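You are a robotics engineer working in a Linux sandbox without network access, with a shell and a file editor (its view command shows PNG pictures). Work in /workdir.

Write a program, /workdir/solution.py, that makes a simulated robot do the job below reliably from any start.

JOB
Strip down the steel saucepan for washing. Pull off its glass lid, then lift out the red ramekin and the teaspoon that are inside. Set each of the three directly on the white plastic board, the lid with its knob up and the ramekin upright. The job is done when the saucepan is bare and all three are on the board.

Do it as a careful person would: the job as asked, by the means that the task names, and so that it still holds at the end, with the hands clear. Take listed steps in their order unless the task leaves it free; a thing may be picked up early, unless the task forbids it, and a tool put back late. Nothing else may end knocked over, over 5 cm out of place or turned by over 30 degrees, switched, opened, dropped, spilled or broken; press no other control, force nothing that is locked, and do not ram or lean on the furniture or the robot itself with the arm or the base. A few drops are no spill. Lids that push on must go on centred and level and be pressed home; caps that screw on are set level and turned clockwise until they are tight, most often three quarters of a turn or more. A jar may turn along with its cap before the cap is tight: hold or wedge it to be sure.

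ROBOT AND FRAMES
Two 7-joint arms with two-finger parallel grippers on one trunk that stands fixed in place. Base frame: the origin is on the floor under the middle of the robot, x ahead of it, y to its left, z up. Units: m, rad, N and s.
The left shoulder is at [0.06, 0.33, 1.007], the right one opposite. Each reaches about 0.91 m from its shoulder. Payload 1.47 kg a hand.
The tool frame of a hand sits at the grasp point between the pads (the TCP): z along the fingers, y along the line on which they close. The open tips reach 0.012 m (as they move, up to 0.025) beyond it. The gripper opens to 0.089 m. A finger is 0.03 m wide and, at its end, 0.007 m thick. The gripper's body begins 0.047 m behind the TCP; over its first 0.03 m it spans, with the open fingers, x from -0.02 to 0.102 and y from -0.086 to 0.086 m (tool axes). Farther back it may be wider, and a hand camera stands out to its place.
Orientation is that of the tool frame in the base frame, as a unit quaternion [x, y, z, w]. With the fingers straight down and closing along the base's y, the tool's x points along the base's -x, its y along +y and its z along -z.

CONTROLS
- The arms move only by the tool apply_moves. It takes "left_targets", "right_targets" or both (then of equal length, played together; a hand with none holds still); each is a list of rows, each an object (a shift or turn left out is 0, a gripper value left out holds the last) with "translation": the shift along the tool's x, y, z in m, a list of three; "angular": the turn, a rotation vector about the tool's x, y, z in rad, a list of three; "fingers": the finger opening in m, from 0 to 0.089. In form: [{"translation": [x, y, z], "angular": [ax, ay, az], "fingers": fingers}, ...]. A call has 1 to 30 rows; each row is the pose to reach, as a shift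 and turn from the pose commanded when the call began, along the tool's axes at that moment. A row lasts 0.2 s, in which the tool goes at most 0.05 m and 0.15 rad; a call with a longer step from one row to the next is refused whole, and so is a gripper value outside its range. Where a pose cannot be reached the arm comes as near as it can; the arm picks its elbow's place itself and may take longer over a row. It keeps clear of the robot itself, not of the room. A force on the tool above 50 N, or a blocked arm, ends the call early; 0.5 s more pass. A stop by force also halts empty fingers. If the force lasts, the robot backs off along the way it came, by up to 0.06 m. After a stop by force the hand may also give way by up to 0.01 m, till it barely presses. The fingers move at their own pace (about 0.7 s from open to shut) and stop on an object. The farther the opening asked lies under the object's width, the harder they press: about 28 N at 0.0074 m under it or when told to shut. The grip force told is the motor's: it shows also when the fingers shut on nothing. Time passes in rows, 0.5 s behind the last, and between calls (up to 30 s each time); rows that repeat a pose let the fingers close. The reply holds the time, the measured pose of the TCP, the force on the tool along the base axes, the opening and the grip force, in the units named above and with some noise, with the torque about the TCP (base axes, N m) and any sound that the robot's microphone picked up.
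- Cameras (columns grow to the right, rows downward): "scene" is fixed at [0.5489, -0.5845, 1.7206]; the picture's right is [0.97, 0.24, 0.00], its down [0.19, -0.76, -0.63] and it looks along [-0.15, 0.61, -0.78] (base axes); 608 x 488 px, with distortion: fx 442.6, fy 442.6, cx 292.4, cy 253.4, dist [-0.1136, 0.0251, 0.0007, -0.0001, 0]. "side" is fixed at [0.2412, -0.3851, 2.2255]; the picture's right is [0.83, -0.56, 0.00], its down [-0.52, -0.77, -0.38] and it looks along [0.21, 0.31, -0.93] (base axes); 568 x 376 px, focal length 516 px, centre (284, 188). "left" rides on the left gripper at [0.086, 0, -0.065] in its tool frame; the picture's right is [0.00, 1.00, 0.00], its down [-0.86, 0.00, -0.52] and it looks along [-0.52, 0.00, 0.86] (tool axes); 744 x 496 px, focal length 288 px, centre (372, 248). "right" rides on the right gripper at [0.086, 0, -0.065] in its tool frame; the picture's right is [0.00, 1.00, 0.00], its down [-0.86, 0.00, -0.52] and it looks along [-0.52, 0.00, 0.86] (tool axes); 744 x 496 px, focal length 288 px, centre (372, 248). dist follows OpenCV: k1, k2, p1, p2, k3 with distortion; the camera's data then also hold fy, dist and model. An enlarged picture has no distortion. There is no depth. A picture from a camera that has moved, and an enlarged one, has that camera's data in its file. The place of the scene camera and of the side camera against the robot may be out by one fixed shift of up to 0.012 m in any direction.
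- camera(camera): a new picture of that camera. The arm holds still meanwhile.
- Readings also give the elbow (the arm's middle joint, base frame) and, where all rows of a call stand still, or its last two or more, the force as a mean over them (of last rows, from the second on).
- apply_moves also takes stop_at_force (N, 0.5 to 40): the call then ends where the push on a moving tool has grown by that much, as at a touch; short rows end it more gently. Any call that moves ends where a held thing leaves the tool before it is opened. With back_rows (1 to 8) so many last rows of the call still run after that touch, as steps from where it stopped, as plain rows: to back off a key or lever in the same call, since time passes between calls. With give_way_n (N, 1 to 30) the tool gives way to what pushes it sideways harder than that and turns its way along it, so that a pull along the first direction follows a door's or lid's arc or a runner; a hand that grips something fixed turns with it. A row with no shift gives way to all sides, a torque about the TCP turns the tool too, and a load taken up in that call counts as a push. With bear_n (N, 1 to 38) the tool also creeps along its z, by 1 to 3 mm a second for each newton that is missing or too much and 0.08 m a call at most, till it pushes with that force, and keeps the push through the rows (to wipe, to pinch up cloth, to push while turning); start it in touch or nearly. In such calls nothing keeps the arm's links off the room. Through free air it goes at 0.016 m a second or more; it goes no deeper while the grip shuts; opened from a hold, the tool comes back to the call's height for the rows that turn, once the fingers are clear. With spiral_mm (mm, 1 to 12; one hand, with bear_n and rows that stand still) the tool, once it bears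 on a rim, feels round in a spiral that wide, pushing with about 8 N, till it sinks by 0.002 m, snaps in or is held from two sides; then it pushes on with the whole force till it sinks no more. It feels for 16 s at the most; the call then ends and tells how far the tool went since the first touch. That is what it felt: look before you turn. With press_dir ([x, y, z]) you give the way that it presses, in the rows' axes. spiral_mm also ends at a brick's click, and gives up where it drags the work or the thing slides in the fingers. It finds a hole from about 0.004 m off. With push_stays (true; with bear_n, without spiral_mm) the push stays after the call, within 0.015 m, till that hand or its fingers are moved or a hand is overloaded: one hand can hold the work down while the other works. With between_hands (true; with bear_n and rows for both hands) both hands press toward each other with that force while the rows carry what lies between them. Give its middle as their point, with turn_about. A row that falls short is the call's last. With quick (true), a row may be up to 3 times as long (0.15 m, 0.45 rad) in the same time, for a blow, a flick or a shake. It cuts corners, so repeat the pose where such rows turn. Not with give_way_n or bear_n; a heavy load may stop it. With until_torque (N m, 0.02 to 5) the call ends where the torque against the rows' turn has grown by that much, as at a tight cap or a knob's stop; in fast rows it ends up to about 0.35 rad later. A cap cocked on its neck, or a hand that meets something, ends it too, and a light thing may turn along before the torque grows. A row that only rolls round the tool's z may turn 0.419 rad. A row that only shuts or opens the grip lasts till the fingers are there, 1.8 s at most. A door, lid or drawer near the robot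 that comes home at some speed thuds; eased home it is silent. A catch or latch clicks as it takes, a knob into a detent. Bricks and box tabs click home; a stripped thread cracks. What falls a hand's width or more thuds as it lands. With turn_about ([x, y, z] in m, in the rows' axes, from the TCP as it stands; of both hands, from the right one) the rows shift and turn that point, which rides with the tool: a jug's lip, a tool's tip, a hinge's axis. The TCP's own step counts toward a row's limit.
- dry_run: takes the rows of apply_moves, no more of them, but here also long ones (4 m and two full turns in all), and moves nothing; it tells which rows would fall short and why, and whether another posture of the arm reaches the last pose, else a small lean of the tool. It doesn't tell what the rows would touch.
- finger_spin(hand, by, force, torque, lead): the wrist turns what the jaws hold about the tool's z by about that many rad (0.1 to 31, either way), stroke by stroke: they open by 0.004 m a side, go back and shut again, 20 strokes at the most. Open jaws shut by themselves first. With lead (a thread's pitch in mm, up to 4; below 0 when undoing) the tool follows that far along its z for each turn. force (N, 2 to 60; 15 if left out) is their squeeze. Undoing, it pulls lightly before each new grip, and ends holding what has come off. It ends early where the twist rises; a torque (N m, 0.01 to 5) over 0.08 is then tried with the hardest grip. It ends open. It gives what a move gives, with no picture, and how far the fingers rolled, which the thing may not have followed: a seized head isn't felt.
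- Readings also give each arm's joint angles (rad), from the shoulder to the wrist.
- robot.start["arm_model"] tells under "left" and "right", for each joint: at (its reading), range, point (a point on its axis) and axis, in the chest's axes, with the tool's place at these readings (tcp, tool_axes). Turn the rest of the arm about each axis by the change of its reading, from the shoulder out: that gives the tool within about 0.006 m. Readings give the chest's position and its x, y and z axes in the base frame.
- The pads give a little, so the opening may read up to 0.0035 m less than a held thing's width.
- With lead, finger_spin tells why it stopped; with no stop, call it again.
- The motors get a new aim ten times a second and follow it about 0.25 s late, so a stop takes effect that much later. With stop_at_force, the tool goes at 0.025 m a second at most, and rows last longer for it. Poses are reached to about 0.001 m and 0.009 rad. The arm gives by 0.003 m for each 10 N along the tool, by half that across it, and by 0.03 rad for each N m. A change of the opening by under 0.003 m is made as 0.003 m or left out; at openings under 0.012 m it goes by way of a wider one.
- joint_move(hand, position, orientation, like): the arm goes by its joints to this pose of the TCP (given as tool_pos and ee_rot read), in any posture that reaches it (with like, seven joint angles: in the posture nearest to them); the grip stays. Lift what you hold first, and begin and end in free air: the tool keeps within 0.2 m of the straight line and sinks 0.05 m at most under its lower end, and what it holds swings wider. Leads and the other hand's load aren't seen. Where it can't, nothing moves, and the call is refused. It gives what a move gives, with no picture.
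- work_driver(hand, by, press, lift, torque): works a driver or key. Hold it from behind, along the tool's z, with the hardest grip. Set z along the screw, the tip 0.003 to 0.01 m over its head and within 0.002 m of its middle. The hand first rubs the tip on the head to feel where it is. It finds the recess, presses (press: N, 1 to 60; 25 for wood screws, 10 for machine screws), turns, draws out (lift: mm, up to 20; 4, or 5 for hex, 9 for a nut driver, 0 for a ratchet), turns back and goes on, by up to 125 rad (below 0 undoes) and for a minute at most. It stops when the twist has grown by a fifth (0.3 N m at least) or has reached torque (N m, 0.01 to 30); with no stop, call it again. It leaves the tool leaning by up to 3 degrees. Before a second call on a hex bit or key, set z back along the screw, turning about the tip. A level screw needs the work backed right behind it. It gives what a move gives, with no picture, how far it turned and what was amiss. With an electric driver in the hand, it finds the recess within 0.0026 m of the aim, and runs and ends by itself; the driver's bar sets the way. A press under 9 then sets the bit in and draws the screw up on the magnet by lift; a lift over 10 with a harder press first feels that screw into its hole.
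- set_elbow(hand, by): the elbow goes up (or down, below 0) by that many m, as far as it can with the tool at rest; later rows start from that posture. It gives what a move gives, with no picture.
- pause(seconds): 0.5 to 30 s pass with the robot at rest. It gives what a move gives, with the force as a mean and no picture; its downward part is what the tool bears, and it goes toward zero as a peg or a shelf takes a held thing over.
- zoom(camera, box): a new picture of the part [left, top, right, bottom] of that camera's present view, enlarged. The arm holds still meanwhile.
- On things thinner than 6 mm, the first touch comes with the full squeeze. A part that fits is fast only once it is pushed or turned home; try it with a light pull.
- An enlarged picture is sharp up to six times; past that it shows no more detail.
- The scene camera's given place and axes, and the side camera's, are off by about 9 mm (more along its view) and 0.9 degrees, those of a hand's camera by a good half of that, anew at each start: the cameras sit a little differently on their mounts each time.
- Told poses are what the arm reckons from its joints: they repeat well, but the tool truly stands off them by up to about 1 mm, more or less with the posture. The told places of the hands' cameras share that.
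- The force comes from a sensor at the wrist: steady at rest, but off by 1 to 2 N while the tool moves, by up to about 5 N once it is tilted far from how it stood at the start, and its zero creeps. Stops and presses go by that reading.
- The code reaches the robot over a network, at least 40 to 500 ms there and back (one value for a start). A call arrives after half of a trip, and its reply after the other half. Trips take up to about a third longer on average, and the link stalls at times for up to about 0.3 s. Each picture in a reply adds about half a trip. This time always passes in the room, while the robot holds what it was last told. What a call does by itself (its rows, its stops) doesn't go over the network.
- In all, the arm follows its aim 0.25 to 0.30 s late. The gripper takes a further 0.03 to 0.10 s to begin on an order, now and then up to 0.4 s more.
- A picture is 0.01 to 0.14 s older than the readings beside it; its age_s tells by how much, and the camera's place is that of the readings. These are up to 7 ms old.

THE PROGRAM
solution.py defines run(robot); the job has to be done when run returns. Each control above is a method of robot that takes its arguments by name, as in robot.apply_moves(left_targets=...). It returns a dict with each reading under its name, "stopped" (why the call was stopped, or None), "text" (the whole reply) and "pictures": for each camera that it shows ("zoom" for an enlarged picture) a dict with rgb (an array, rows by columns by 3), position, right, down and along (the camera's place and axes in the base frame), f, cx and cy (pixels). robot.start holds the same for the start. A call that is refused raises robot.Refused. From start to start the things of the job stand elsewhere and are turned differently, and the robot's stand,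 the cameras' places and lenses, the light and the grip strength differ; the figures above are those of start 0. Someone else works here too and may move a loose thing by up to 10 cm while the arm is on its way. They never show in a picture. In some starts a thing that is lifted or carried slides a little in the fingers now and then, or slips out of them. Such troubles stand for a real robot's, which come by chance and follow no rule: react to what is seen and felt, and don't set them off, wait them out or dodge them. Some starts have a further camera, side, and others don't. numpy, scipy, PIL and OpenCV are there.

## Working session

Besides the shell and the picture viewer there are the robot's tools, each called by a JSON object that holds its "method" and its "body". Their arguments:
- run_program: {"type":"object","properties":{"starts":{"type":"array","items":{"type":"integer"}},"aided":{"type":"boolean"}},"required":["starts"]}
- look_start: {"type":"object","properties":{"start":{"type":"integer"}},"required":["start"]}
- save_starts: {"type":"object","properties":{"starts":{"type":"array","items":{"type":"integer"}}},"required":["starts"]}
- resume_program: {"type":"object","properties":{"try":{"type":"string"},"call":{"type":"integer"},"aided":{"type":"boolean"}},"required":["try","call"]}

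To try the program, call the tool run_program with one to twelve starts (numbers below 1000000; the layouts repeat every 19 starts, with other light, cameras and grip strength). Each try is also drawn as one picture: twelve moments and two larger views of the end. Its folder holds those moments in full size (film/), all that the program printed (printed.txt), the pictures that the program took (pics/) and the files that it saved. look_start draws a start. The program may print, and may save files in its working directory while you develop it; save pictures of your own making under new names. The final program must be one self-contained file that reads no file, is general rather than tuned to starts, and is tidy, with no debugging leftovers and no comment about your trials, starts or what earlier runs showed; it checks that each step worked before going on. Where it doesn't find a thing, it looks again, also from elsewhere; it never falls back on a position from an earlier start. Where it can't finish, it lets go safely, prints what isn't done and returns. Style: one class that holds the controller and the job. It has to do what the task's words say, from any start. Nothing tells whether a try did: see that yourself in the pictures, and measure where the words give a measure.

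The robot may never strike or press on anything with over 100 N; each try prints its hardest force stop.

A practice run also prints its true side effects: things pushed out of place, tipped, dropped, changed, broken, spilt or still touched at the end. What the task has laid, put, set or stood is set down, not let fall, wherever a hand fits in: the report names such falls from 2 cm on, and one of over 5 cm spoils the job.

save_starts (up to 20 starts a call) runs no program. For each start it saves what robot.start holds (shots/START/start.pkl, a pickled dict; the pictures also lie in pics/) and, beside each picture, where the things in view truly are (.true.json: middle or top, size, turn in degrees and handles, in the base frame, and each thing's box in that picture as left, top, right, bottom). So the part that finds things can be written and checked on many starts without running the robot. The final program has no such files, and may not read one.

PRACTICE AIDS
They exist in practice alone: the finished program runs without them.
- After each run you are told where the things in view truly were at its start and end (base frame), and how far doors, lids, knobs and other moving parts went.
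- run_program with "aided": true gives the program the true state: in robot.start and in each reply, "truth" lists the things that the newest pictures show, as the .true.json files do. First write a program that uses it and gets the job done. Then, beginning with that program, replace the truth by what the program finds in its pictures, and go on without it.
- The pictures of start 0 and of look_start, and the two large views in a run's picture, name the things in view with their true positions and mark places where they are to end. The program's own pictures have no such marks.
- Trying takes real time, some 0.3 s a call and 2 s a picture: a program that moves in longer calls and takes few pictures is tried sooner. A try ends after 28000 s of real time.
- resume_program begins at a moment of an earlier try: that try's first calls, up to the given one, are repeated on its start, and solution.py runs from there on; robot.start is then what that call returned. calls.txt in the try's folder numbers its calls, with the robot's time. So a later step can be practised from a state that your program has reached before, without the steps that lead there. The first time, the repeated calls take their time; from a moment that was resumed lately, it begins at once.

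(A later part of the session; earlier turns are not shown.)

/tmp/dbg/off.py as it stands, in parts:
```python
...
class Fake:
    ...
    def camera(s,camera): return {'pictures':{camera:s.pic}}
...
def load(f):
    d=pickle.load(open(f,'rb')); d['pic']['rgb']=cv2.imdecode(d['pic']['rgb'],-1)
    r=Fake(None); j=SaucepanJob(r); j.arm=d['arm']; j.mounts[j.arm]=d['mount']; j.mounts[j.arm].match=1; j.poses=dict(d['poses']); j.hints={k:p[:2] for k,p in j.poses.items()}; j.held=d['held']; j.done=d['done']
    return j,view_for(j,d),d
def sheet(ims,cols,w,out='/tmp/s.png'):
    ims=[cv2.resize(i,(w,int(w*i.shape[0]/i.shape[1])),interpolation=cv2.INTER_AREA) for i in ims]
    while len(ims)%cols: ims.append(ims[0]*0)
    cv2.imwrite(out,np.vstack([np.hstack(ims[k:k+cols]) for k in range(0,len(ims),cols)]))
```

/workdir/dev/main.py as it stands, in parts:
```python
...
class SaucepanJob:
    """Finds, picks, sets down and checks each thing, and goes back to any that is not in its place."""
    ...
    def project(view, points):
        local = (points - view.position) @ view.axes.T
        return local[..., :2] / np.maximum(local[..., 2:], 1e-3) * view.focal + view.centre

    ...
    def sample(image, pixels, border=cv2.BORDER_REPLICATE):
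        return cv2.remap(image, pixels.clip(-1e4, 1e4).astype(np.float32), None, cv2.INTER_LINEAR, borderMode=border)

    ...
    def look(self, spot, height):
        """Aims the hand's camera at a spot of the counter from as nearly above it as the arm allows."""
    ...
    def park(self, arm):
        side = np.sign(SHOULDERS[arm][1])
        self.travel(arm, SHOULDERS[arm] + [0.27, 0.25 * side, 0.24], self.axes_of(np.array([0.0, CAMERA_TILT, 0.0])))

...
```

{"method": "run_program", "body": {"starts": [38,39,40,41,42,43,44,45,46,47,48,49]}}

```text
start 38: the program ran to its end; ended at 170 s after 94 calls; force stops 0; side effects: none; picture: runs/015_start38/film.png
truly, at the start (base frame, m): saucepan lid middle [0.562, 0.25, 1.015], turned -90.0 degrees; plastic board middle [0.487, -0.167, 0.906], turned -6.0 degrees; ramekin middle [0.587, 0.25, 0.928], turned -90.0 degrees; teaspoon middle [0.533, 0.248, 0.912], turned -89.0 degrees; saucepan middle [0.562, 0.167, 0.949], turned -90.0 degrees
truly, at the end (base frame, m): saucepan lid middle [0.53, -0.152, 0.941], turned -73.0 degrees; plastic board middle [0.487, -0.167, 0.906], turned -6.0 degrees; ramekin middle [0.388, -0.09, 0.934], turned -112.0 degrees; teaspoon middle [0.386, -0.238, 0.918], turned 163.0 degrees; wire clamp bow middle [0.792, -0.067, 1.021], slid to 0.0015 (shut 0.0, open 0.009); wooden jar lid middle [0.8, -0.1, 1.021], turned to -0.0 degrees (shut 0.0, open 125.0); wire clamp loop middle [0.792, -0.068, 1.005], turned to -0.5 degrees (shut 0.0, open 235.0); heap of mustard middle [0.745, -0.156, 0.927]; little mustard dish middle [0.745, -0.157, 0.918], turned -94.0 degrees; wire clamp lever middle [0.791, -0.063, 0.982], turned to -0.0 degrees (shut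 0.0, open 155.0); clip-top mustard jar middle [0.8, -0.099, 0.957], turned -76.0 degrees; utensil drawer middle [0.556, -0.2, 0.768], slid to 0.0 (shut 0.0, open 0.34); saucepan middle [0.562, 0.167, 0.949], turned -90.0 degrees; frankfurter sausage middle [0.8, -0.203, 0.927]; hot dog bun middle [0.806, -0.21, 0.931]
truly, parts that move: cutlery drawer slides from 0 (shut) to 340 (open) mm: 0 at the start, 0 to 0 on the way, 0 at the end; wire clamp bow slides from 0 (shut) to 9 (open) mm: 1.5 at the start, 1.5 to 1.5 on the way, 1.5 at the end; wooden jar lid turns from 0 (shut) to 125 (open) degrees: -0 at the start, -0 to -0 on the way, -0 at the end; wire clamp lever turns from 0 (shut) to 155 (open) degrees: -0 at the start, -0 to -0 on the way, -0 at the end; utensil drawer slides from 0 (shut) to 340 (open) mm: 0 at the start, 0 to 0 on the way, 0 at the end; wire clamp loop turns from 0 (shut) to 235 (open) degrees: -0.5 at the start, -0.5 to -0.5 on the way, -0.5 at the end
Done: the saucepan is bare, and lid, ramekin and teaspoon are on the board.
t 169.4 ['pick failed spoon']

start 39: the program ran to its end; ended at 169 s after 81 calls; force stops 0; side effects: none; picture: runs/015_start39/film.png
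truly, at the start (base frame, m): saucepan lid middle [0.513, 0.25, 1.015], turned -90.0 degrees; plastic board middle [0.452, -0.179, 0.906], turned 177.0 degrees; ramekin middle [0.538, 0.25, 0.928], turned -90.0 degrees; teaspoon middle [0.483, 0.248, 0.912], turned -89.0 degrees; saucepan middle [0.513, 0.167, 0.949], turned -90.0 degrees
truly, at the end (base frame, m): saucepan lid middle [0.495, -0.202, 0.941], turned -172.0 degrees; plastic board middle [0.452, -0.179, 0.906], turned 177.0 degrees; ramekin middle [0.342, -0.237, 0.934], turned -68.0 degrees; teaspoon middle [0.364, -0.09, 0.918], turned -175.0 degrees; wire clamp bow middle [0.742, -0.067, 1.021], slid to 0.0015 (shut 0.0, open 0.009); wooden jar lid middle [0.75, -0.1, 1.021], turned to -0.0 degrees (shut 0.0, open 125.0); wire clamp loop middle [0.742, -0.068, 1.005], turned to -0.5 degrees (shut 0.0, open 235.0); heap of mustard middle [0.695, -0.156, 0.927]; little mustard dish middle [0.695, -0.157, 0.918], turned -94.0 degrees; wire clamp lever middle [0.741, -0.063, 0.982], turned to -0.0 degrees (shut 0.0, open 155.0); clip-top mustard jar middle [0.75, -0.099, 0.957], turned -76.0 degrees; frankfurter sausage middle [0.75, -0.203, 0.927]; saucepan middle [0.512, 0.167, 0.949], turned -90.0 degrees; hot dog bun middle [0.756, -0.21, 0.931]; burlap cloth middle [0.764, -0.121, 0.901], its own corners [[0.567, -0.014, 0.901], [0.717, -0.341, 0.901], [0.962, -0.228, 0.901], [0.815, 0.1, 0.901]], 100% lying open
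truly, parts that move: cutlery drawer slides from 0 (shut) to 340 (open) mm: 0 at the start, 0 to 0 on the way, 0 at the end; wooden jar lid turns from 0 (shut) to 125 (open) degrees: -0 at the start, -0 to -0 on the way, -0 at the end; wire clamp lever turns from 0 (shut) to 155 (open) degrees: -0 at the start, -0 to -0 on the way, -0 at the end; utensil drawer slides from 0 (shut) to 340 (open) mm: 0 at the start, 0 to 0 on the way, 0 at the end; wire clamp bow slides from 0 (shut) to 9 (open) mm: 1.5 at the start, 1.5 to 1.5 on the way, 1.5 at the end; wire clamp loop turns from 0 (shut) to 235 (open) degrees: -0.5 at the start, -0.5 to -0.5 on the way, -0.5 at the end; hob power key slides from 0 (shut) to 2 (open) mm: -0 at the start, -0 to -0 on the way, -0 at the end
Done: the saucepan is bare, and lid, ramekin and teaspoon are on the board.
t 168.1 []

start 40: the program ran to its end; ended at 171 s after 82 calls; force stops 0; side effects: none; picture: runs/015_start40/film.png
truly, at the start (base frame, m): saucepan lid middle [0.563, 0.3, 1.015], turned -90.0 degrees; plastic board middle [0.464, -0.247, 0.905], turned -85.0 degrees; ramekin middle [0.588, 0.3, 0.928], turned -90.0 degrees; teaspoon middle [0.533, 0.298, 0.912], turned -89.0 degrees; saucepan middle [0.563, 0.217, 0.949], turned -90.0 degrees
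truly, at the end (base frame, m): saucepan lid middle [0.488, -0.288, 0.94], turned -133.0 degrees; plastic board middle [0.464, -0.247, 0.905], turned -85.0 degrees; ramekin middle [0.521, -0.135, 0.934], turned -81.0 degrees; teaspoon middle [0.379, -0.184, 0.918], turned 82.0 degrees; heap of mustard middle [0.745, -0.107, 0.927]; little mustard dish middle [0.745, -0.107, 0.918], turned -91.0 degrees; wooden jar lid middle [0.8, -0.05, 1.021], turned to -0.0 degrees (shut 0.0, open 125.0)
truly, parts that move: cutlery drawer slides from 0 (shut) to 340 (open) mm: 0 at the start, 0 to 0 on the way, 0 at the end; utensil drawer slides from 0 (shut) to 340 (open) mm: 0 at the start, 0 to 0 on the way, 0 at the end; wooden jar lid turns from 0 (shut) to 125 (open) degrees: -0 at the start, -0 to -0 on the way, -0 at the end; wire clamp bow slides from 0 (shut) to 9 (open) mm: 1.5 at the start, 1.5 to 1.5 on the way, 1.5 at the end; wire clamp lever turns from 0 (shut) to 155 (open) degrees: -0 at the start, -0 to -0 on the way, -0 at the end; wire clamp loop turns from 0 (shut) to 235 (open) degrees: -0.3 at the start, -0.3 to -0.3 on the way, -0.3 at the end; hob power key slides from 0 (shut) to 2 (open) mm: -0 at the start, -0 to -0 on the way, -0 at the end
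Done: the saucepan is bare, and lid, ramekin and teaspoon are on the board.
t 170.1 []

start 41: the program ran to its end; ended at 143 s after 81 calls; force stops 0; side effects: none; picture: runs/015_start41/film.png
truly, at the start (base frame, m): saucepan lid middle [0.562, 0.25, 1.015], turned -90.0 degrees; plastic board middle [0.487, -0.183, 0.906], turned 175.0 degrees; ramekin middle [0.587, 0.25, 0.928], turned -90.0 degrees; teaspoon middle [0.533, 0.248, 0.912], turned -89.0 degrees
truly, at the end (base frame, m): saucepan lid middle [0.526, -0.205, 0.941], turned -143.0 degrees; plastic board middle [0.487, -0.183, 0.906], turned 175.0 degrees; ramekin middle [0.373, -0.24, 0.934], turned -101.0 degrees; teaspoon middle [0.399, -0.094, 0.918], turned -175.0 degrees; wire clamp bow middle [0.792, -0.067, 1.021], slid to 0.0015 (shut 0.0, open 0.009); wooden jar lid middle [0.8, -0.1, 1.021], turned to -0.0 degrees (shut 0.0, open 125.0); heap of mustard middle [0.745, -0.156, 0.927]; wire clamp loop middle [0.792, -0.068, 1.005], turned to -0.5 degrees (shut 0.0, open 235.0); little mustard dish middle [0.745, -0.157, 0.918], turned -94.0 degrees; wire clamp lever middle [0.791, -0.063, 0.982], turned to -0.0 degrees (shut 0.0, open 155.0); clip-top mustard jar middle [0.8, -0.099, 0.957], turned -76.0 degrees; saucepan middle [0.562, 0.167, 0.949], turned -90.0 degrees; frankfurter sausage middle [0.8, -0.203, 0.927]; hot dog bun middle [0.806, -0.21, 0.931]
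truly, parts that move: cutlery drawer slides from 0 (shut) to 340 (open) mm: 0 at the start, 0 to 0 on the way, 0 at the end; wire clamp bow slides from 0 (shut) to 9 (open) mm: 1.5 at the start, 1.5 to 1.5 on the way, 1.5 at the end; wooden jar lid turns from 0 (shut) to 125 (open) degrees: -0 at the start, -0 to -0 on the way, -0 at the end; wire clamp lever turns from 0 (shut) to 155 (open) degrees: -0 at the start, -0 to -0 on the way, -0 at the end; utensil drawer slides from 0 (shut) to 340 (open) mm: 0 at the start, 0 to 0 on the way, 0 at the end; wire clamp loop turns from 0 (shut) to 235 (open) degrees: -0.5 at the start, -0.5 to -0.5 on the way, -0.5 at the end; hob power key slides from 0 (shut) to 2 (open) mm: -0 at the start, -0 to -0 on the way, -0 at the end
Done: the saucepan is bare, and lid, ramekin and teaspoon are on the board.
t 142.7 []

start 42: the program ran to its end; ended at 201 s after 101 calls; force stops 0; side effects: none; picture: runs/015_start42/film.png
truly, at the start (base frame, m): saucepan lid middle [0.513, 0.2, 1.015], turned -90.0 degrees; plastic board middle [0.42, -0.331, 0.905], turned 87.0 degrees; ramekin middle [0.538, 0.2, 0.928], turned -90.0 degrees; teaspoon middle [0.483, 0.198, 0.912], turned -89.0 degrees; saucepan middle [0.513, 0.117, 0.949], turned -90.0 degrees; wire clamp bow middle [0.742, -0.117, 1.021], slid to 0.0015 (shut 0.0, open 0.009); wooden jar lid middle [0.75, -0.15, 1.021], turned to -0.0 degrees (shut 0.0, open 125.0)
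truly, at the end (base frame, m): saucepan lid middle [0.42, -0.372, 0.94], turned -134.0 degrees; plastic board middle [0.42, -0.331, 0.905], turned 87.0 degrees; ramekin middle [0.483, -0.228, 0.934], turned -98.0 degrees; teaspoon middle [0.334, -0.229, 0.918], turned 78.0 degrees; heap of mustard middle [0.695, -0.207, 0.927]; little mustard dish middle [0.695, -0.207, 0.918], turned -91.0 degrees; wooden jar lid middle [0.75, -0.15, 1.021], turned to -0.0 degrees (shut 0.0, open 125.0); wire clamp lever middle [0.741, -0.113, 0.982], turned to -0.0 degrees (shut 0.0, open 155.0); frankfurter sausage middle [0.75, -0.253, 0.927]; hot dog bun middle [0.756, -0.26, 0.931]; clip-top mustard jar middle [0.75, -0.149, 0.957], turned -76.0 degrees
truly, parts that move: wire clamp bow slides from 0 (shut) to 9 (open) mm: 1.5 at the start, 1.5 to 1.5 on the way, 1.5 at the end; wooden jar lid turns from 0 (shut) to 125 (open) degrees: -0 at the start, -0 to -0 on the way, -0 at the end; cutlery drawer slides from 0 (shut) to 340 (open) mm: 0 at the start, 0 to 0 on the way, 0 at the end; utensil drawer slides from 0 (shut) to 340 (open) mm: 0 at the start, 0 to 0 on the way, 0 at the end; wire clamp lever turns from 0 (shut) to 155 (open) degrees: -0 at the start, -0 to -0 on the way, -0 at the end; hob power key slides from 0 (shut) to 2 (open) mm: -0 at the start, -0 to -0 on the way, -0 at the end
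Done: the saucepan is bare, and lid, ramekin and teaspoon are on the board.
t 200.4 ['stop:d pose is now the measured one', 'pick failed spoon']

start 43: the program ran to its end; ended at 159 s after 81 calls; force stops 0; side effects: none; picture: runs/015_start43/film.png
truly, at the start (base frame, m): saucepan lid middle [0.513, 0.25, 1.015], turned -90.0 degrees; plastic board middle [0.442, -0.241, 0.906], turned -5.0 degrees; ramekin middle [0.538, 0.25, 0.928], turned -90.0 degrees; teaspoon middle [0.483, 0.248, 0.912], turned -89.0 degrees; saucepan middle [0.513, 0.167, 0.949], turned -90.0 degrees; wire clamp bow middle [0.742, -0.067, 1.021], slid to 0.0015 (shut 0.0, open 0.009); wooden jar lid middle [0.75, -0.1, 1.021], turned to -0.0 degrees (shut 0.0, open 125.0); heap of mustard middle [0.695, -0.156, 0.927]; little mustard dish middle [0.695, -0.157, 0.918], turned -92.0 degrees; wire clamp lever middle [0.741, -0.063, 0.982], turned to -0.0 degrees (shut 0.0, open 155.0)
truly, at the end (base frame, m): saucepan lid middle [0.486, -0.264, 0.941], turned -115.0 degrees; plastic board middle [0.442, -0.241, 0.906], turned -4.0 degrees; ramekin middle [0.333, -0.296, 0.934], turned -78.0 degrees; teaspoon middle [0.356, -0.149, 0.918], turned -177.0 degrees; heap of mustard middle [0.695, -0.156, 0.927]; wooden jar lid middle [0.75, -0.1, 1.021], turned to -0.0 degrees (shut 0.0, open 125.0); wire clamp bow middle [0.742, -0.067, 1.021], slid to 0.0015 (shut 0.0, open 0.009); little mustard dish middle [0.695, -0.157, 0.918], turned -94.0 degrees; wire clamp loop middle [0.742, -0.068, 1.005], turned to -0.5 degrees (shut 0.0, open 235.0); wire clamp lever middle [0.741, -0.063, 0.982], turned to -0.0 degrees (shut 0.0, open 155.0); clip-top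 mustard jar middle [0.75, -0.099, 0.957], turned -76.0 degrees; frankfurter sausage middle [0.75, -0.203, 0.927]; hot dog bun middle [0.756, -0.21, 0.931]
truly, parts that move: wire clamp bow slides from 0 (shut) to 9 (open) mm: 1.5 at the start, 1.5 to 1.5 on the way, 1.5 at the end; wooden jar lid turns from 0 (shut) to 125 (open) degrees: -0 at the start, -0 to -0 on the way, -0 at the end; wire clamp lever turns from 0 (shut) to 155 (open) degrees: -0 at the start, -0 to -0 on the way, -0 at the end; cutlery drawer slides from 0 (shut) to 340 (open) mm: 0 at the start, 0 to 0 on the way, 0 at the end; wire clamp loop turns from 0 (shut) to 235 (open) degrees: -0.5 at the start, -0.5 to -0.5 on the way, -0.5 at the end; hob power key slides from 0 (shut) to 2 (open) mm: -0 at the start, -0 to -0 on the way, -0 at the end
Done: the saucepan is bare, and lid, ramekin and teaspoon are on the board.
t 158.4 []

start 44: the program ran to its end; ended at 147 s after 81 calls; force stops 0; side effects: none; picture: runs/015_start44/film.png
truly, at the start (base frame, m): saucepan lid middle [0.513, 0.2, 1.015], turned -90.0 degrees; plastic board middle [0.437, -0.283, 0.906], turned 172.0 degrees; ramekin middle [0.538, 0.2, 0.928], turned -90.0 degrees; teaspoon middle [0.483, 0.198, 0.912], turned -89.0 degrees; saucepan middle [0.513, 0.117, 0.949], turned -90.0 degrees; wire clamp bow middle [0.742, -0.117, 1.021], slid to 0.0015 (shut 0.0, open 0.009)
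truly, at the end (base frame, m): saucepan lid middle [0.478, -0.294, 0.941], turned -126.0 degrees; plastic board middle [0.437, -0.284, 0.906], turned 171.0 degrees; ramekin middle [0.325, -0.33, 0.934], turned -75.0 degrees; teaspoon middle [0.359, -0.183, 0.918], turned -177.0 degrees; heap of mustard middle [0.695, -0.206, 0.927]; wire clamp bow middle [0.742, -0.117, 1.021], slid to 0.0015 (shut 0.0, open 0.009); wooden jar lid middle [0.75, -0.15, 1.021], turned to -0.0 degrees (shut 0.0, open 125.0); little mustard dish middle [0.695, -0.207, 0.918], turned -96.0 degrees; wire clamp loop middle [0.742, -0.118, 1.005], turned to -0.5 degrees (shut 0.0, open 235.0); wire clamp lever middle [0.741, -0.113, 0.982], turned to -0.0 degrees (shut 0.0, open 155.0); utensil drawer middle [0.506, -0.25, 0.768], slid to 0.0 (shut 0.0, open 0.34); clip-top mustard jar middle [0.75, -0.149, 0.957], turned -76.0 degrees; frankfurter sausage middle [0.75, -0.253, 0.927]; hot dog bun middle [0.756, -0.26, 0.931]
truly, parts that move: wire clamp bow slides from 0 (shut) to 9 (open) mm: 1.5 at the start, 1.5 to 1.5 on the way, 1.5 at the end; cutlery drawer slides from 0 (shut) to 340 (open) mm: 0 at the start, 0 to 0 on the way, 0 at the end; wooden jar lid turns from 0 (shut) to 125 (open) degrees: -0 at the start, -0 to -0 on the way, -0 at the end; wire clamp lever turns from 0 (shut) to 155 (open) degrees: -0 at the start, -0 to -0 on the way, -0 at the end; utensil drawer slides from 0 (shut) to 340 (open) mm: 0 at the start, 0 to 0 on the way, 0 at the end; wire clamp loop turns from 0 (shut) to 235 (open) degrees: -0.5 at the start, -0.5 to -0.5 on the way, -0.5 at the end; hob power key slides from 0 (shut) to 2 (open) mm: -0 at the start, -0 to -0 on the way, -0 at the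 end
Done: the saucepan is bare, and lid, ramekin and teaspoon are on the board.
t 146.6 []

start 45: the program ran to its end; ended at 146 s after 81 calls; force stops 0; side effects: none; picture: runs/015_start45/film.png
truly, at the start (base frame, m): saucepan lid middle [0.563, 0.25, 1.015], turned -90.0 degrees; plastic board middle [0.485, -0.177, 0.906], turned -175.0 degrees; ramekin middle [0.588, 0.25, 0.928], turned -90.0 degrees; teaspoon middle [0.533, 0.248, 0.912], turned -89.0 degrees; saucepan middle [0.563, 0.167, 0.949], turned -90.0 degrees; wire clamp bow middle [0.792, -0.067, 1.021], slid to 0.0015 (shut 0.0, open 0.009); wooden jar lid middle [0.8, -0.1, 1.021], turned to -0.0 degrees (shut 0.0, open 125.0)
truly, at the end (base frame, m): saucepan lid middle [0.526, -0.15, 0.941], turned -146.0 degrees; plastic board middle [0.486, -0.178, 0.906], turned -175.0 degrees; ramekin middle [0.374, -0.119, 0.934], turned -86.0 degrees; teaspoon middle [0.412, -0.236, 0.918], turned 146.0 degrees; wire clamp bow middle [0.792, -0.067, 1.021], slid to 0.0015 (shut 0.0, open 0.009); wooden jar lid middle [0.8, -0.1, 1.021], turned to -0.0 degrees (shut 0.0, open 125.0); heap of mustard middle [0.745, -0.156, 0.927]; wire clamp loop middle [0.792, -0.068, 1.005], turned to -0.5 degrees (shut 0.0, open 235.0); little mustard dish middle [0.745, -0.157, 0.918], turned -95.0 degrees; wire clamp lever middle [0.791, -0.063, 0.982], turned to -0.0 degrees (shut 0.0, open 155.0); clip-top mustard jar middle [0.8, -0.099, 0.957], turned -76.0 degrees; saucepan middle [0.563, 0.167, 0.949], turned -90.0 degrees; frankfurter sausage middle [0.8, -0.203, 0.927]; hot dog bun middle [0.806, -0.21, 0.931]
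truly, parts that move: wire clamp bow slides from 0 (shut) to 9 (open) mm: 1.5 at the start, 1.5 to 1.5 on the way, 1.5 at the end; wooden jar lid turns from 0 (shut) to 125 (open) degrees: -0 at the start, -0 to -0 on the way, -0 at the end; cutlery drawer slides from 0 (shut) to 340 (open) mm: 0 at the start, 0 to 0 on the way, 0 at the end; wire clamp lever turns from 0 (shut) to 155 (open) degrees: -0 at the start, -0 to -0 on the way, -0 at the end; utensil drawer slides from 0 (shut) to 340 (open) mm: 0 at the start, 0 to 0 on the way, 0 at the end; wire clamp loop turns from 0 (shut) to 235 (open) degrees: -0.5 at the start, -0.5 to -0.5 on the way, -0.5 at the end
Done: the saucepan is bare, and lid, ramekin and teaspoon are on the board.
t 145.6 []

start 46: the program ran to its end; ended at 139 s after 81 calls; force stops 0; side effects: none; picture: runs/015_start46/film.png
truly, at the start (base frame, m): saucepan lid middle [0.613, 0.25, 1.015], turned -90.0 degrees; plastic board middle [0.551, -0.162, 0.906], turned -178.0 degrees; ramekin middle [0.638, 0.25, 0.928], turned -90.0 degrees; teaspoon middle [0.583, 0.248, 0.912], turned -89.0 degrees; saucepan middle [0.613, 0.167, 0.949], turned -90.0 degrees
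truly, at the end (base frame, m): saucepan lid middle [0.597, -0.18, 0.941], turned -151.0 degrees; plastic board middle [0.552, -0.163, 0.906], turned -179.0 degrees; ramekin middle [0.449, -0.232, 0.934], turned -67.0 degrees; teaspoon middle [0.457, -0.084, 0.918], turned -170.0 degrees; wire clamp bow middle [0.842, -0.067, 1.021], slid to 0.0015 (shut 0.0, open 0.009); wooden jar lid middle [0.85, -0.1, 1.021], turned to -0.0 degrees (shut 0.0, open 125.0); wire clamp loop middle [0.842, -0.068, 1.005], turned to -0.5 degrees (shut 0.0, open 235.0); heap of mustard middle [0.795, -0.157, 0.927]; little mustard dish middle [0.795, -0.157, 0.918], turned -96.0 degrees; wire clamp lever middle [0.841, -0.063, 0.982], turned to -0.0 degrees (shut 0.0, open 155.0); clip-top mustard jar middle [0.85, -0.099, 0.957], turned -76.0 degrees; utensil drawer middle [0.606, -0.2, 0.768], slid to 0.0 (shut 0.0, open 0.34); saucepan middle [0.613, 0.167, 0.949], turned -90.0 degrees; frankfurter sausage middle [0.85, -0.203, 0.927]; hot dog bun middle [0.856, -0.21, 0.931]
truly, parts that move: cutlery drawer slides from 0 (shut) to 340 (open) mm: 0 at the start, 0 to 0 on the way, 0 at the end; wire clamp bow slides from 0 (shut) to 9 (open) mm: 1.5 at the start, 1.5 to 1.5 on the way, 1.5 at the end; wooden jar lid turns from 0 (shut) to 125 (open) degrees: -0 at the start, -0 to -0 on the way, -0 at the end; wire clamp lever turns from 0 (shut) to 155 (open) degrees: -0 at the start, -0 to -0 on the way, -0 at the end; utensil drawer slides from 0 (shut) to 340 (open) mm: 0 at the start, 0 to 0 on the way, 0 at the end; wire clamp loop turns from 0 (shut) to 235 (open) degrees: -0.5 at the start, -0.5 to -0.5 on the way, -0.5 at the end
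Done: the saucepan is bare, and lid, ramekin and teaspoon are on the board.
t 139.2 []

start 47: the program ran to its end; ended at 153 s after 81 calls; force stops 0; side effects: none; picture: runs/015_start47/film.png
truly, at the start (base frame, m): saucepan lid middle [0.563, 0.3, 1.015], turned -90.0 degrees; plastic board middle [0.499, -0.137, 0.906], turned 179.0 degrees; ramekin middle [0.588, 0.3, 0.928], turned -90.0 degrees; teaspoon middle [0.533, 0.298, 0.912], turned -89.0 degrees; saucepan middle [0.563, 0.217, 0.949], turned -90.0 degrees
truly, at the end (base frame, m): saucepan lid middle [0.54, -0.152, 0.941], turned -127.0 degrees; plastic board middle [0.499, -0.138, 0.906], turned 179.0 degrees; ramekin middle [0.396, -0.202, 0.934], turned -89.0 degrees; teaspoon middle [0.41, -0.054, 0.918], turned -169.0 degrees; heap of mustard middle [0.738, -0.099, 0.927]; wire clamp bow middle [0.792, -0.017, 1.021], slid to 0.0015 (shut 0.0, open 0.009); wooden jar lid middle [0.8, -0.05, 1.021], turned to -0.0 degrees (shut 0.0, open 125.0); little mustard dish middle [0.737, -0.099, 0.918], turned -135.0 degrees; wire clamp loop middle [0.792, -0.018, 1.005], turned to -0.5 degrees (shut 0.0, open 235.0); wire clamp lever middle [0.791, -0.013, 0.982], turned to -0.0 degrees (shut 0.0, open 155.0); clip-top mustard jar middle [0.8, -0.049, 0.957], turned -76.0 degrees; frankfurter sausage middle [0.8, -0.153, 0.927]; hot dog bun middle [0.806, -0.16, 0.931]; saucepan middle [0.563, 0.217, 0.949], turned -90.0 degrees
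truly, parts that move: cutlery drawer slides from 0 (shut) to 340 (open) mm: 0 at the start, 0 to 0 on the way, 0 at the end; wooden jar lid turns from 0 (shut) to 125 (open) degrees: -0 at the start, -0 to -0 on the way, -0 at the end; wire clamp lever turns from 0 (shut) to 155 (open) degrees: -0 at the start, -0 to -0 on the way, -0 at the end; utensil drawer slides from 0 (shut) to 340 (open) mm: 0 at the start, 0 to 0 on the way, 0 at the end; wire clamp bow slides from 0 (shut) to 9 (open) mm: 1.5 at the start, 1.5 to 1.5 on the way, 1.5 at the end; wire clamp loop turns from 0 (shut) to 235 (open) degrees: -0.5 at the start, -0.5 to -0.5 on the way, -0.5 at the end; hob power key slides from 0 (shut) to 2 (open) mm: -0 at the start, -0 to -0 on the way, -0 at the end
Done: the saucepan is bare, and lid, ramekin and teaspoon are on the board.
t 153.1 []

start 48: the program ran to its end; ended at 175 s after 94 calls; force stops 0; side effects: none; picture: runs/015_start48/film.png
truly, at the start (base frame, m): saucepan lid middle [0.513, 0.3, 1.015], turned -90.0 degrees; plastic board middle [0.435, -0.177, 0.906], turned 4.0 degrees; ramekin middle [0.538, 0.3, 0.928], turned -90.0 degrees; teaspoon middle [0.483, 0.298, 0.912], turned -89.0 degrees; saucepan middle [0.513, 0.217, 0.949], turned -90.0 degrees
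truly, at the end (base frame, m): saucepan lid middle [0.479, -0.158, 0.941], turned -148.0 degrees; plastic board middle [0.436, -0.178, 0.906], turned 3.0 degrees; ramekin middle [0.329, -0.118, 0.934], turned -82.0 degrees; teaspoon middle [0.374, -0.257, 0.918], turned 165.0 degrees; heap of mustard middle [0.695, -0.107, 0.927]; wooden jar lid middle [0.75, -0.05, 1.021], turned to -0.0 degrees (shut 0.0, open 125.0); little mustard dish middle [0.695, -0.107, 0.918], turned -96.0 degrees; wire clamp loop middle [0.742, -0.018, 1.005], turned to -0.5 degrees (shut 0.0, open 235.0); wire clamp lever middle [0.741, -0.013, 0.982], turned to -0.0 degrees (shut 0.0, open 155.0); clip-top mustard jar middle [0.75, -0.049, 0.957], turned -76.0 degrees; frankfurter sausage middle [0.75, -0.153, 0.927]; hot dog bun middle [0.756, -0.16, 0.931]
truly, parts that move: cutlery drawer slides from 0 (shut) to 340 (open) mm: 0 at the start, 0 to 0 on the way, 0 at the end; wooden jar lid turns from 0 (shut) to 125 (open) degrees: -0 at the start, -0 to -0 on the way, -0 at the end; wire clamp bow slides from 0 (shut) to 9 (open) mm: 1.5 at the start, 1.5 to 1.5 on the way, 1.5 at the end; wire clamp lever turns from 0 (shut) to 155 (open) degrees: -0 at the start, -0 to -0 on the way, -0 at the end; wire clamp loop turns from 0 (shut) to 235 (open) degrees: -0.5 at the start, -0.5 to -0.5 on the way, -0.5 at the end; hob power key slides from 0 (shut) to 2 (open) mm: -0 at the start, -0 to -0 on the way, -0 at the end
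Done: the saucepan is bare, and lid, ramekin and teaspoon are on the board.
t 175.2 ['pick failed spoon']

start 49: the program ran to its end; ended at 178 s after 81 calls; force stops 0; side effects: none; picture: runs/015_start49/film.png
truly, at the start (base frame, m): saucepan lid middle [0.563, 0.3, 1.015], turned -90.0 degrees; plastic board middle [0.486, -0.164, 0.906], turned 172.0 degrees; ramekin middle [0.588, 0.3, 0.928], turned -90.0 degrees; teaspoon middle [0.533, 0.298, 0.912], turned -89.0 degrees; saucepan middle [0.563, 0.217, 0.949], turned -90.0 degrees; wire clamp bow middle [0.792, -0.017, 1.021], slid to 0.0015 (shut 0.0, open 0.009)
truly, at the end (base frame, m): saucepan lid middle [0.527, -0.184, 0.941], turned -101.0 degrees; plastic board middle [0.486, -0.165, 0.906], turned 172.0 degrees; ramekin middle [0.375, -0.212, 0.934], turned -65.0 degrees; teaspoon middle [0.407, -0.067, 0.918], turned -178.0 degrees; wire clamp bow middle [0.792, -0.018, 1.021], slid to 0.0015 (shut 0.0, open 0.009); wooden jar lid middle [0.8, -0.05, 1.021], turned to -0.0 degrees (shut 0.0, open 125.0); wire clamp loop middle [0.792, -0.019, 1.005], turned to -2.0 degrees (shut 0.0, open 235.0); heap of mustard middle [0.759, -0.102, 0.927]; little mustard dish middle [0.759, -0.103, 0.918], turned -84.0 degrees; wire clamp lever middle [0.79, -0.013, 0.982], turned to -0.0 degrees (shut 0.0, open 155.0); clip-top mustard jar middle [0.8, -0.049, 0.957], turned -76.0 degrees; frankfurter sausage middle [0.8, -0.153, 0.927]; hot dog bun middle [0.806, -0.16, 0.931]
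truly, parts that move: wire clamp bow slides from 0 (shut) to 9 (open) mm: 1.5 at the start, 1.5 to 1.5 on the way, 1.5 at the end; cutlery drawer slides from 0 (shut) to 340 (open) mm: 0 at the start, 0 to 0 on the way, 0 at the end; wooden jar lid turns from 0 (shut) to 125 (open) degrees: -0 at the start, -0 to -0 on the way, -0 at the end; wire clamp lever turns from 0 (shut) to 155 (open) degrees: -0 at the start, -0 to -0 on the way, -0 at the end; utensil drawer slides from 0 (shut) to 340 (open) mm: 0 at the start, 0 to 0 on the way, 0 at the end; wire clamp loop turns from 0 (shut) to 235 (open) degrees: -0.5 at the start, -2 to -0.5 on the way, -2 at the end; hob power key slides from 0 (shut) to 2 (open) mm: -0 at the start, -0 to -0 on the way, -0 at the end
Done: the saucepan is bare, and lid, ramekin and teaspoon are on the board.
t 176.8 []
```

```bash
cd /workdir && python - <<'E'
import json,glob
for s in (9,28,11,30,0,19,8,27):
    T={}
    for f in glob.glob(f'shots/{s}/pics/*.true.json'):
        J=json.load(open(f)); L=J if isinstance(J,list) else [v for v in J.values() if isinstance(v,list)][0]; T.update({t['name']:t for t in L})
    t=T.get('little mustard dish'); print(s,t and (t['centre'],t['yaw']), [ (k,T[k]['centre']) for k in T if 'heap' in k or 'burlap' in k])
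E
grep -n -B8 -A12 "EVENT stop" runs/015_start42/log.txt | cut -c1-200
```

```text
9 None []
28 None []
11 None []
30 None []
0 None []
19 None [('heap of mustard', [0.745, -0.156, 0.927])]
8 None []
27 None []
113- 123.3 #62    apply l 20 [0.4888, 0.2077, 0.9601] F [-0.4, -0.1, 0.0] w 0.022 q [-0.2, 0.2, 0.6, 1.8, -0.3, 1.5, 2.2]  
114- 123.3 #63 snap 17 approach_spoon_late cal 0.99
115- 123.3 #63 follow spoon True match 0.42 [0.4828 0.2044 0.905  0.     0.     1.6192] err 
116- 124.6 #64    apply l 1 [0.4884, 0.2102, 0.9603] F [-0.3, -0.4, -0.5] w 0.022 q [-0.2, 0.2, 0.6, 1.8, -0.3, 1.5, 2.1]  
117- 128.2 #65    apply l 19 [0.4882, 0.2091, 0.9362] F [-0.9, -0.2, 0.4] w 0.022 q [-0.2, 0.2, 0.6, 1.8, -0.3, 1.4, 2.2] row 15 (left hand): the force on the tool changed 
118- 129.6 #66    apply l 7 [0.4887, 0.2091, 0.9362] F [-1.0, 0.1, 0.1] w 0.0216 q [-0.2, 0.3, 0.6, 1.8, -0.3, 1.4, 2.2] row 3 (left hand): the force on the tool changed  
119- 131.3 #67    apply l 3 [0.4876, 0.2094, 0.9364] F [-0.8, -0.3, -0.5] w 0.0068 q [-0.2, 0.2, 0.6, 1.8, -0.3, 1.4, 2.2]  
120- 132.8 #68    apply l 6 [0.4878, 0.2092, 1.0133] F [-0.9, 0.3, -0.1] w 0.0 q [-0.2, 0.2, 0.6, 1.7, -0.2, 1.6, 2.1] row 5 (left hand): the held thing left the tool;  
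121: 132.8 #68 EVENT stop:d pose is now the measured one
122- 134.1 #69    apply l 3 [0.4878, 0.2092, 1.0133] F [-0.5, -0.1, -0.1] w 0.0 q [-0.2, 0.2, 0.6, 1.7, -0.2, 1.6, 2.1]  
123- 135.4 #70    apply l 3 [0.4877, 0.2093, 1.0598] F [-0.5, 0.2, -0.7] w 0.0 q [-0.1, 0.2, 0.6, 1.5, -0.2, 1.8, 2.1]  
124- 136.5 #71    apply l 2 [0.4539, 0.2188, 1.1292] F [-0.5, 0.0, -0.6] w 0.0 q [-0.2, 0.1, 0.6, 1.5, -0.2, 1.9, 2.0]  
125- 136.5 #71 EVENT pick failed spoon
126- 139.7 #72    joint l 0 [0.3825, -0.264, 1.1697] F [-0.4, -0.2, 0.6] w 0.0 q [1.0, 0.3, 0.0, 1.3, -0.0, 1.0, 0.0]  
127- 141.6 #73    apply l 3 [0.3823, -0.2642, 1.1701] F [-0.2, -0.1, 0.7] w 0.0889 q [1.0, 0.3, 0.0, 1.3, -0.0, 1.0, 0.0]  
128- 141.6 #74 snap 18 look_board cal 0.99
129- 141.6 #74 follow board True match 0.69 [ 0.4159 -0.3258  0.9     0.      0.      1.5311] err 
130- 141.6 #74 detect board True score 0.94 [ 0.4122 -0.3257  0.9   ]
131- 141.6 #74 follow lid True match 0.76 [ 0.4162 -0.369   0.9091  0.      0.      0.    ] err 
132- 141.6 #74 detect lid True score 0.68 [ 0.4163 -0.3689  0.9115]
133- 141.6 #74 follow ramekin True match 0.94 [ 0.4807 -0.2246  0.9063  0.      0.      0.    ] err 
```

View /workdir/runs/015_start47/film.png

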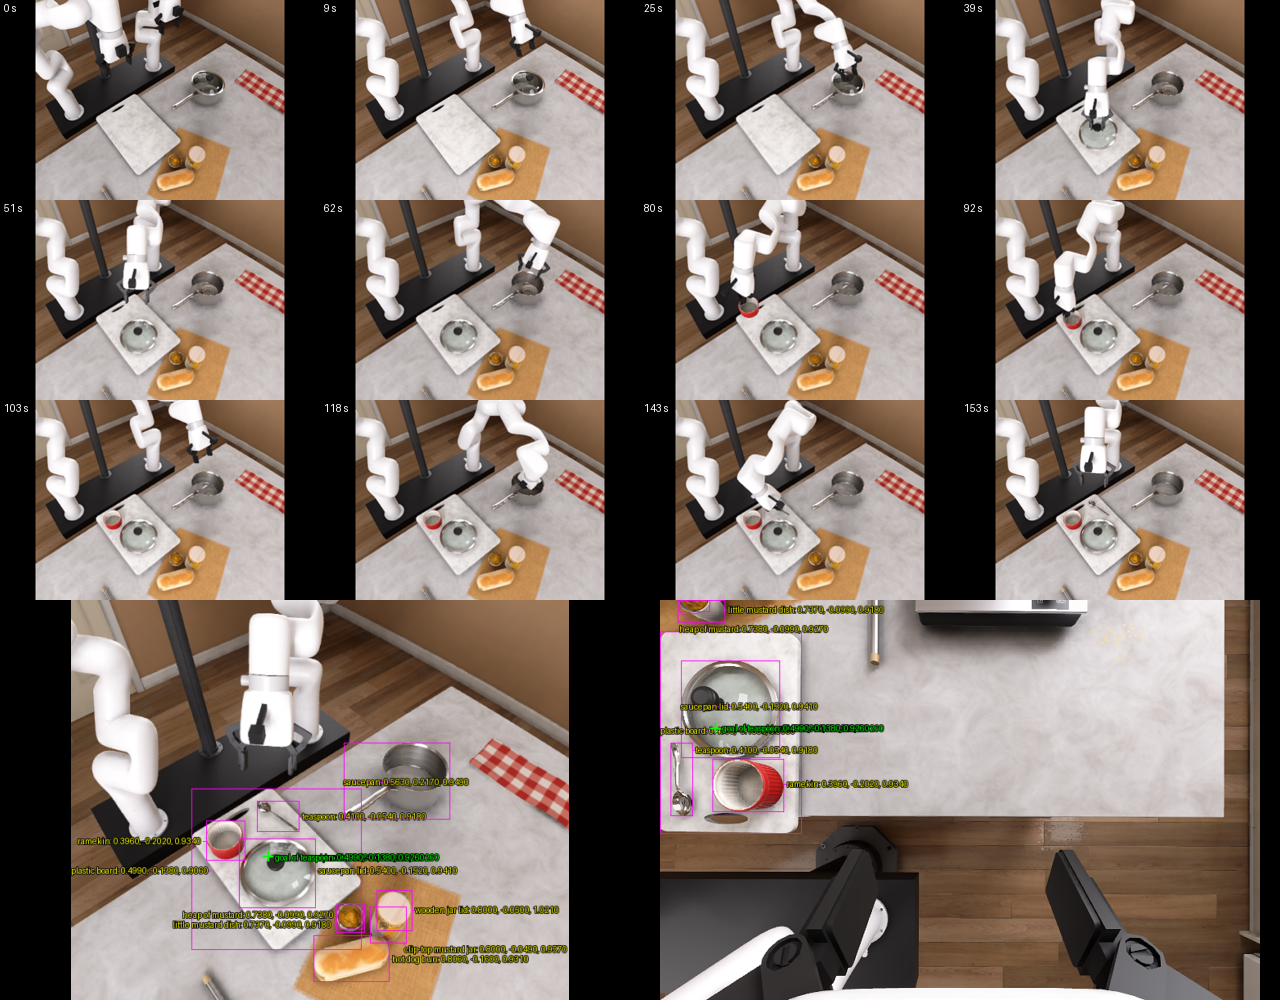

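```bash
cd /workdir && ls runs/015_start47/film runs/015_start49/film | tr '\n' ' '; python - <<'E'
import cv2,glob,numpy as np,json,sys
sys.path.insert(0,'dev')
from off import *
rows=[]
for s,c in ((47,(0.745,-0.107)),(49,(0.745,-0.107))):
    ims=[]
    for f in sorted(glob.glob(f'runs/015_start{s}/*look_board.pkl')+glob.glob(f'runs/015_start{s}/*set_down_lid*.pkl')):
        j,v,d=load(f)
        x,y=np.meshgrid(np.linspace(-0.1,0.1,250),np.linspace(0.1,-0.1,250))
        im=j.sample(v.rgb,j.project(v,np.dstack([x+c[0],y+c[1],np.full_like(x,0.93)])),cv2.BORDER_CONSTANT)[...,::-1].astype(np.uint8).copy()
        cv2.drawMarker(im,(125,125),(0,255,0)); cv2.putText(im,'%d t=%.0f'%(s,d['read']['time']),(3,20),0,0.7,(0,255,255),2); ims.append(im)
    rows+=ims[:6]
sheet(rows,6,220)
E
```

```text
runs/015_start47/film: 00_0s.png 01_9s.png 02_25s.png 03_39s.png 04_51s.png 05_62s.png 06_80s.png 07_92s.png 08_103s.png 09_118s.png 10_143s.png 11_153s.png  runs/015_start49/film: 00_0s.png 01_8s.png 02_24s.png 03_40s.png 04_53s.png 05_73s.png 06_85s.png 07_106s.png 08_121s.png 09_137s.png 10_165s.png 11_178s.png 
```

View /tmp/s.png

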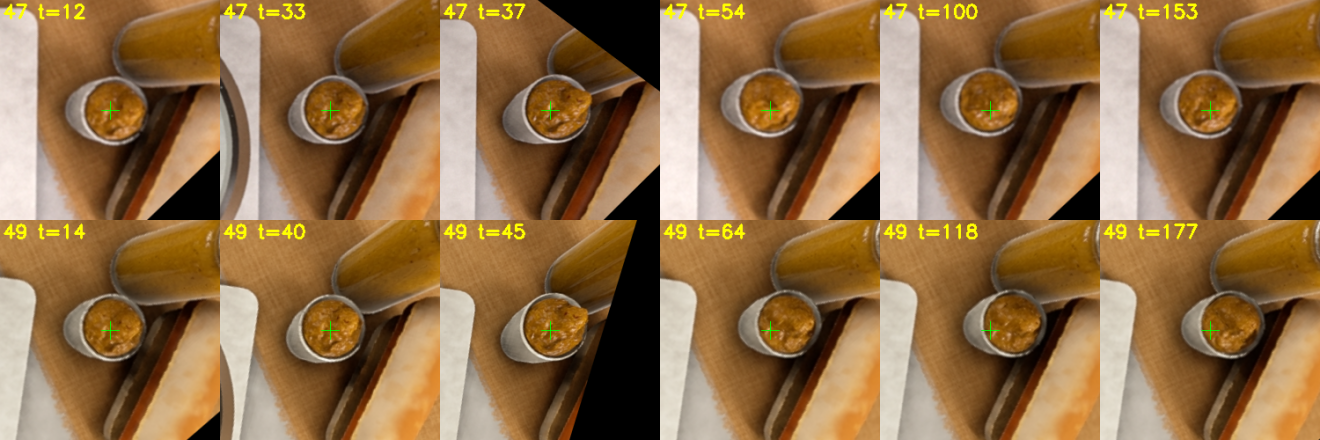

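```bash
cd /workdir && cat > dev/e7.py <<'E'


def run(robot):
    j = SaucepanJob(robot); j.park("right")
    for k in range(7):
        j.look(np.array([0.6, -0.1]), 0.37)
        o = robot.camera(camera="left")
        print(o['time'], [(t['centre'], t['yaw']) for t in o['truth'] if 'dish' in t['name']])
        robot.pause(seconds=27)
E
cat dev/main.py dev/e7.py > solution.py
```

```text
(no output)
```

{"method": "run_program", "body": {"starts": [47,49], "aided": true}}

```text
start 47: the program crashed; ended at 8 s after 4 calls; force stops 0; side effects: none; picture: runs/016_start47/film.png
truly, at the start (base frame, m): saucepan lid middle [0.563, 0.3, 1.015], turned -90.0 degrees; plastic board middle [0.499, -0.137, 0.906], turned 179.0 degrees; ramekin middle [0.588, 0.3, 0.928], turned -90.0 degrees; teaspoon middle [0.533, 0.298, 0.912], turned -89.0 degrees; saucepan middle [0.563, 0.217, 0.949], turned -90.0 degrees
truly, at the end (base frame, m): saucepan lid middle [0.563, 0.3, 1.015], turned -90.0 degrees; plastic board middle [0.499, -0.137, 0.906], turned 179.0 degrees; ramekin middle [0.588, 0.3, 0.928], turned -90.0 degrees; teaspoon middle [0.533, 0.298, 0.912], turned -89.0 degrees; wire clamp bow middle [0.792, -0.017, 1.021], slid to 0.0015 (shut 0.0, open 0.009); wooden jar lid middle [0.8, -0.05, 1.021], turned to -0.0 degrees (shut 0.0, open 125.0); wire clamp lever middle [0.791, -0.013, 0.982], turned to -0.0 degrees (shut 0.0, open 155.0); heap of mustard middle [0.745, -0.106, 0.927]; little mustard dish middle [0.745, -0.107, 0.918], turned -92.0 degrees; clip-top mustard jar middle [0.8, -0.049, 0.957], turned -76.0 degrees; frankfurter sausage middle [0.8, -0.153, 0.927]; hot dog bun middle [0.806, -0.16, 0.931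]; burlap cloth middle [0.814, -0.071, 0.901], its own corners [[0.617, 0.036, 0.901], [0.767, -0.291, 0.901], [1.012, -0.178, 0.901], [0.865, 0.15, 0.901]], 100% lying open; saucepan middle [0.563, 0.217, 0.949], turned -90.0 degrees
truly, parts that move: wire clamp bow slides from 0 (shut) to 9 (open) mm: 1.5 at the start, 1.5 to 1.5 on the way, 1.5 at the end; wooden jar lid turns from 0 (shut) to 125 (open) degrees: -0 at the start, -0 to -0 on the way, -0 at the end; wire clamp lever turns from 0 (shut) to 155 (open) degrees: -0 at the start, -0 to -0 on the way, -0 at the end; utensil drawer slides from 0 (shut) to 340 (open) mm: 0 at the start, 0 to 0 on the way, 0 at the end; wire clamp loop turns from 0 (shut) to 235 (open) degrees: -0.5 at the start, -0.5 to -0.5 on the way, -0.5 at the end
Traceback (most recent call last):
  File "solution.py", line 809, in run
    print(o['time'], [(t['centre'], t['yaw']) for t in o['truth'] if 'dish' in t['name']])
          ~^^^^^^^^
KeyError: 'time'

start 49: the program crashed; ended at 8 s after 4 calls; force stops 0; side effects: none; picture: runs/016_start49/film.png
truly, at the start (base frame, m): saucepan lid middle [0.563, 0.3, 1.015], turned -90.0 degrees; plastic board middle [0.486, -0.164, 0.906], turned 172.0 degrees; ramekin middle [0.588, 0.3, 0.928], turned -90.0 degrees; teaspoon middle [0.533, 0.298, 0.912], turned -89.0 degrees; saucepan middle [0.563, 0.217, 0.949], turned -90.0 degrees; wire clamp bow middle [0.792, -0.017, 1.021], slid to 0.0015 (shut 0.0, open 0.009)
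truly, at the end (base frame, m): saucepan lid middle [0.563, 0.3, 1.015], turned -90.0 degrees; plastic board middle [0.486, -0.164, 0.906], turned 172.0 degrees; ramekin middle [0.588, 0.3, 0.928], turned -90.0 degrees; teaspoon middle [0.533, 0.298, 0.912], turned -89.0 degrees; wire clamp bow middle [0.792, -0.017, 1.021], slid to 0.0015 (shut 0.0, open 0.009); wooden jar lid middle [0.8, -0.05, 1.021], turned to -0.0 degrees (shut 0.0, open 125.0); wire clamp lever middle [0.791, -0.013, 0.982], turned to -0.0 degrees (shut 0.0, open 155.0); heap of mustard middle [0.745, -0.106, 0.927]; little mustard dish middle [0.745, -0.107, 0.918], turned -92.0 degrees; clip-top mustard jar middle [0.8, -0.049, 0.957], turned -76.0 degrees; frankfurter sausage middle [0.8, -0.153, 0.927]; hot dog bun middle [0.806, -0.16, 0.931]; burlap cloth middle [0.814, -0.071, 0.901], its own corners [[0.617, 0.036, 0.901], [0.767, -0.291, 0.901], [1.012, -0.178, 0.901], [0.865, 0.15, 0.901]], 100% lying open; saucepan middle [0.563, 0.217, 0.949], turned -90.0 degrees
truly, parts that move: wire clamp bow slides from 0 (shut) to 9 (open) mm: 1.5 at the start, 1.5 to 1.5 on the way, 1.5 at the end; wooden jar lid turns from 0 (shut) to 125 (open) degrees: -0 at the start, -0 to -0 on the way, -0 at the end; wire clamp lever turns from 0 (shut) to 155 (open) degrees: -0 at the start, -0 to -0 on the way, -0 at the end; utensil drawer slides from 0 (shut) to 340 (open) mm: 0 at the start, 0 to 0 on the way, 0 at the end
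Traceback (most recent call last):
  File "solution.py", line 809, in run
    print(o['time'], [(t['centre'], t['yaw']) for t in o['truth'] if 'dish' in t['name']])
          ~^^^^^^^^
KeyError: 'time'
```

```bash
cd /workdir && sed -i "s/o\['time'\]/j.state['time']/" dev/e7.py && cat dev/main.py dev/e7.py > solution.py
```

```text
(no output)
```

{"method": "run_program", "body": {"starts": [47], "aided": true}}

```text
start 47: the program ran to its end; ended at 211 s after 29 calls; force stops 0; side effects: none; picture: runs/017_start47/film.png
truly, at the start (base frame, m): saucepan lid middle [0.563, 0.3, 1.015], turned -90.0 degrees; plastic board middle [0.499, -0.137, 0.906], turned 179.0 degrees; ramekin middle [0.588, 0.3, 0.928], turned -90.0 degrees; teaspoon middle [0.533, 0.298, 0.912], turned -89.0 degrees; saucepan middle [0.563, 0.217, 0.949], turned -90.0 degrees
truly, at the end (base frame, m): saucepan lid middle [0.563, 0.3, 1.015], turned -90.0 degrees; plastic board middle [0.499, -0.137, 0.906], turned 179.0 degrees; ramekin middle [0.588, 0.3, 0.928], turned -90.0 degrees; teaspoon middle [0.533, 0.298, 0.912], turned -89.0 degrees; wire clamp bow middle [0.792, -0.017, 1.021], slid to 0.0015 (shut 0.0, open 0.009); wooden jar lid middle [0.8, -0.05, 1.021], turned to -0.0 degrees (shut 0.0, open 125.0); wire clamp lever middle [0.791, -0.013, 0.982], turned to -0.0 degrees (shut 0.0, open 155.0); heap of mustard middle [0.745, -0.106, 0.927]; little mustard dish middle [0.745, -0.107, 0.918], turned -92.0 degrees; clip-top mustard jar middle [0.8, -0.049, 0.957], turned -76.0 degrees; frankfurter sausage middle [0.8, -0.153, 0.927]; hot dog bun middle [0.806, -0.16, 0.931]; burlap cloth middle [0.814, -0.071, 0.901], its own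 corners [[0.617, 0.036, 0.901], [0.767, -0.291, 0.901], [1.012, -0.178, 0.901], [0.865, 0.15, 0.901]], 100% lying open; saucepan middle [0.563, 0.217, 0.949], turned -90.0 degrees
truly, parts that move: wire clamp bow slides from 0 (shut) to 9 (open) mm: 1.5 at the start, 1.5 to 1.5 on the way, 1.5 at the end; wooden jar lid turns from 0 (shut) to 125 (open) degrees: -0 at the start, -0 to -0 on the way, -0 at the end; wire clamp lever turns from 0 (shut) to 155 (open) degrees: -0 at the start, -0 to -0 on the way, -0 at the end; utensil drawer slides from 0 (shut) to 340 (open) mm: 0 at the start, 0 to 0 on the way, 0 at the end; wire clamp loop turns from 0 (shut) to 235 (open) degrees: -0.5 at the start, -0.5 to -0.5 on the way, -0.5 at the end
6.7 [([0.745, -0.107, 0.918], -92.0)]
36.1 [([0.745, -0.107, 0.918], -92.0)]
65.4 [([0.745, -0.107, 0.918], -92.0)]
94.6 [([0.745, -0.107, 0.918], -92.0)]
123.9 [([0.745, -0.107, 0.918], -92.0)]
153.1 [([0.745, -0.107, 0.918], -92.0)]
182.4 [([0.745, -0.107, 0.918], -92.0)]
```

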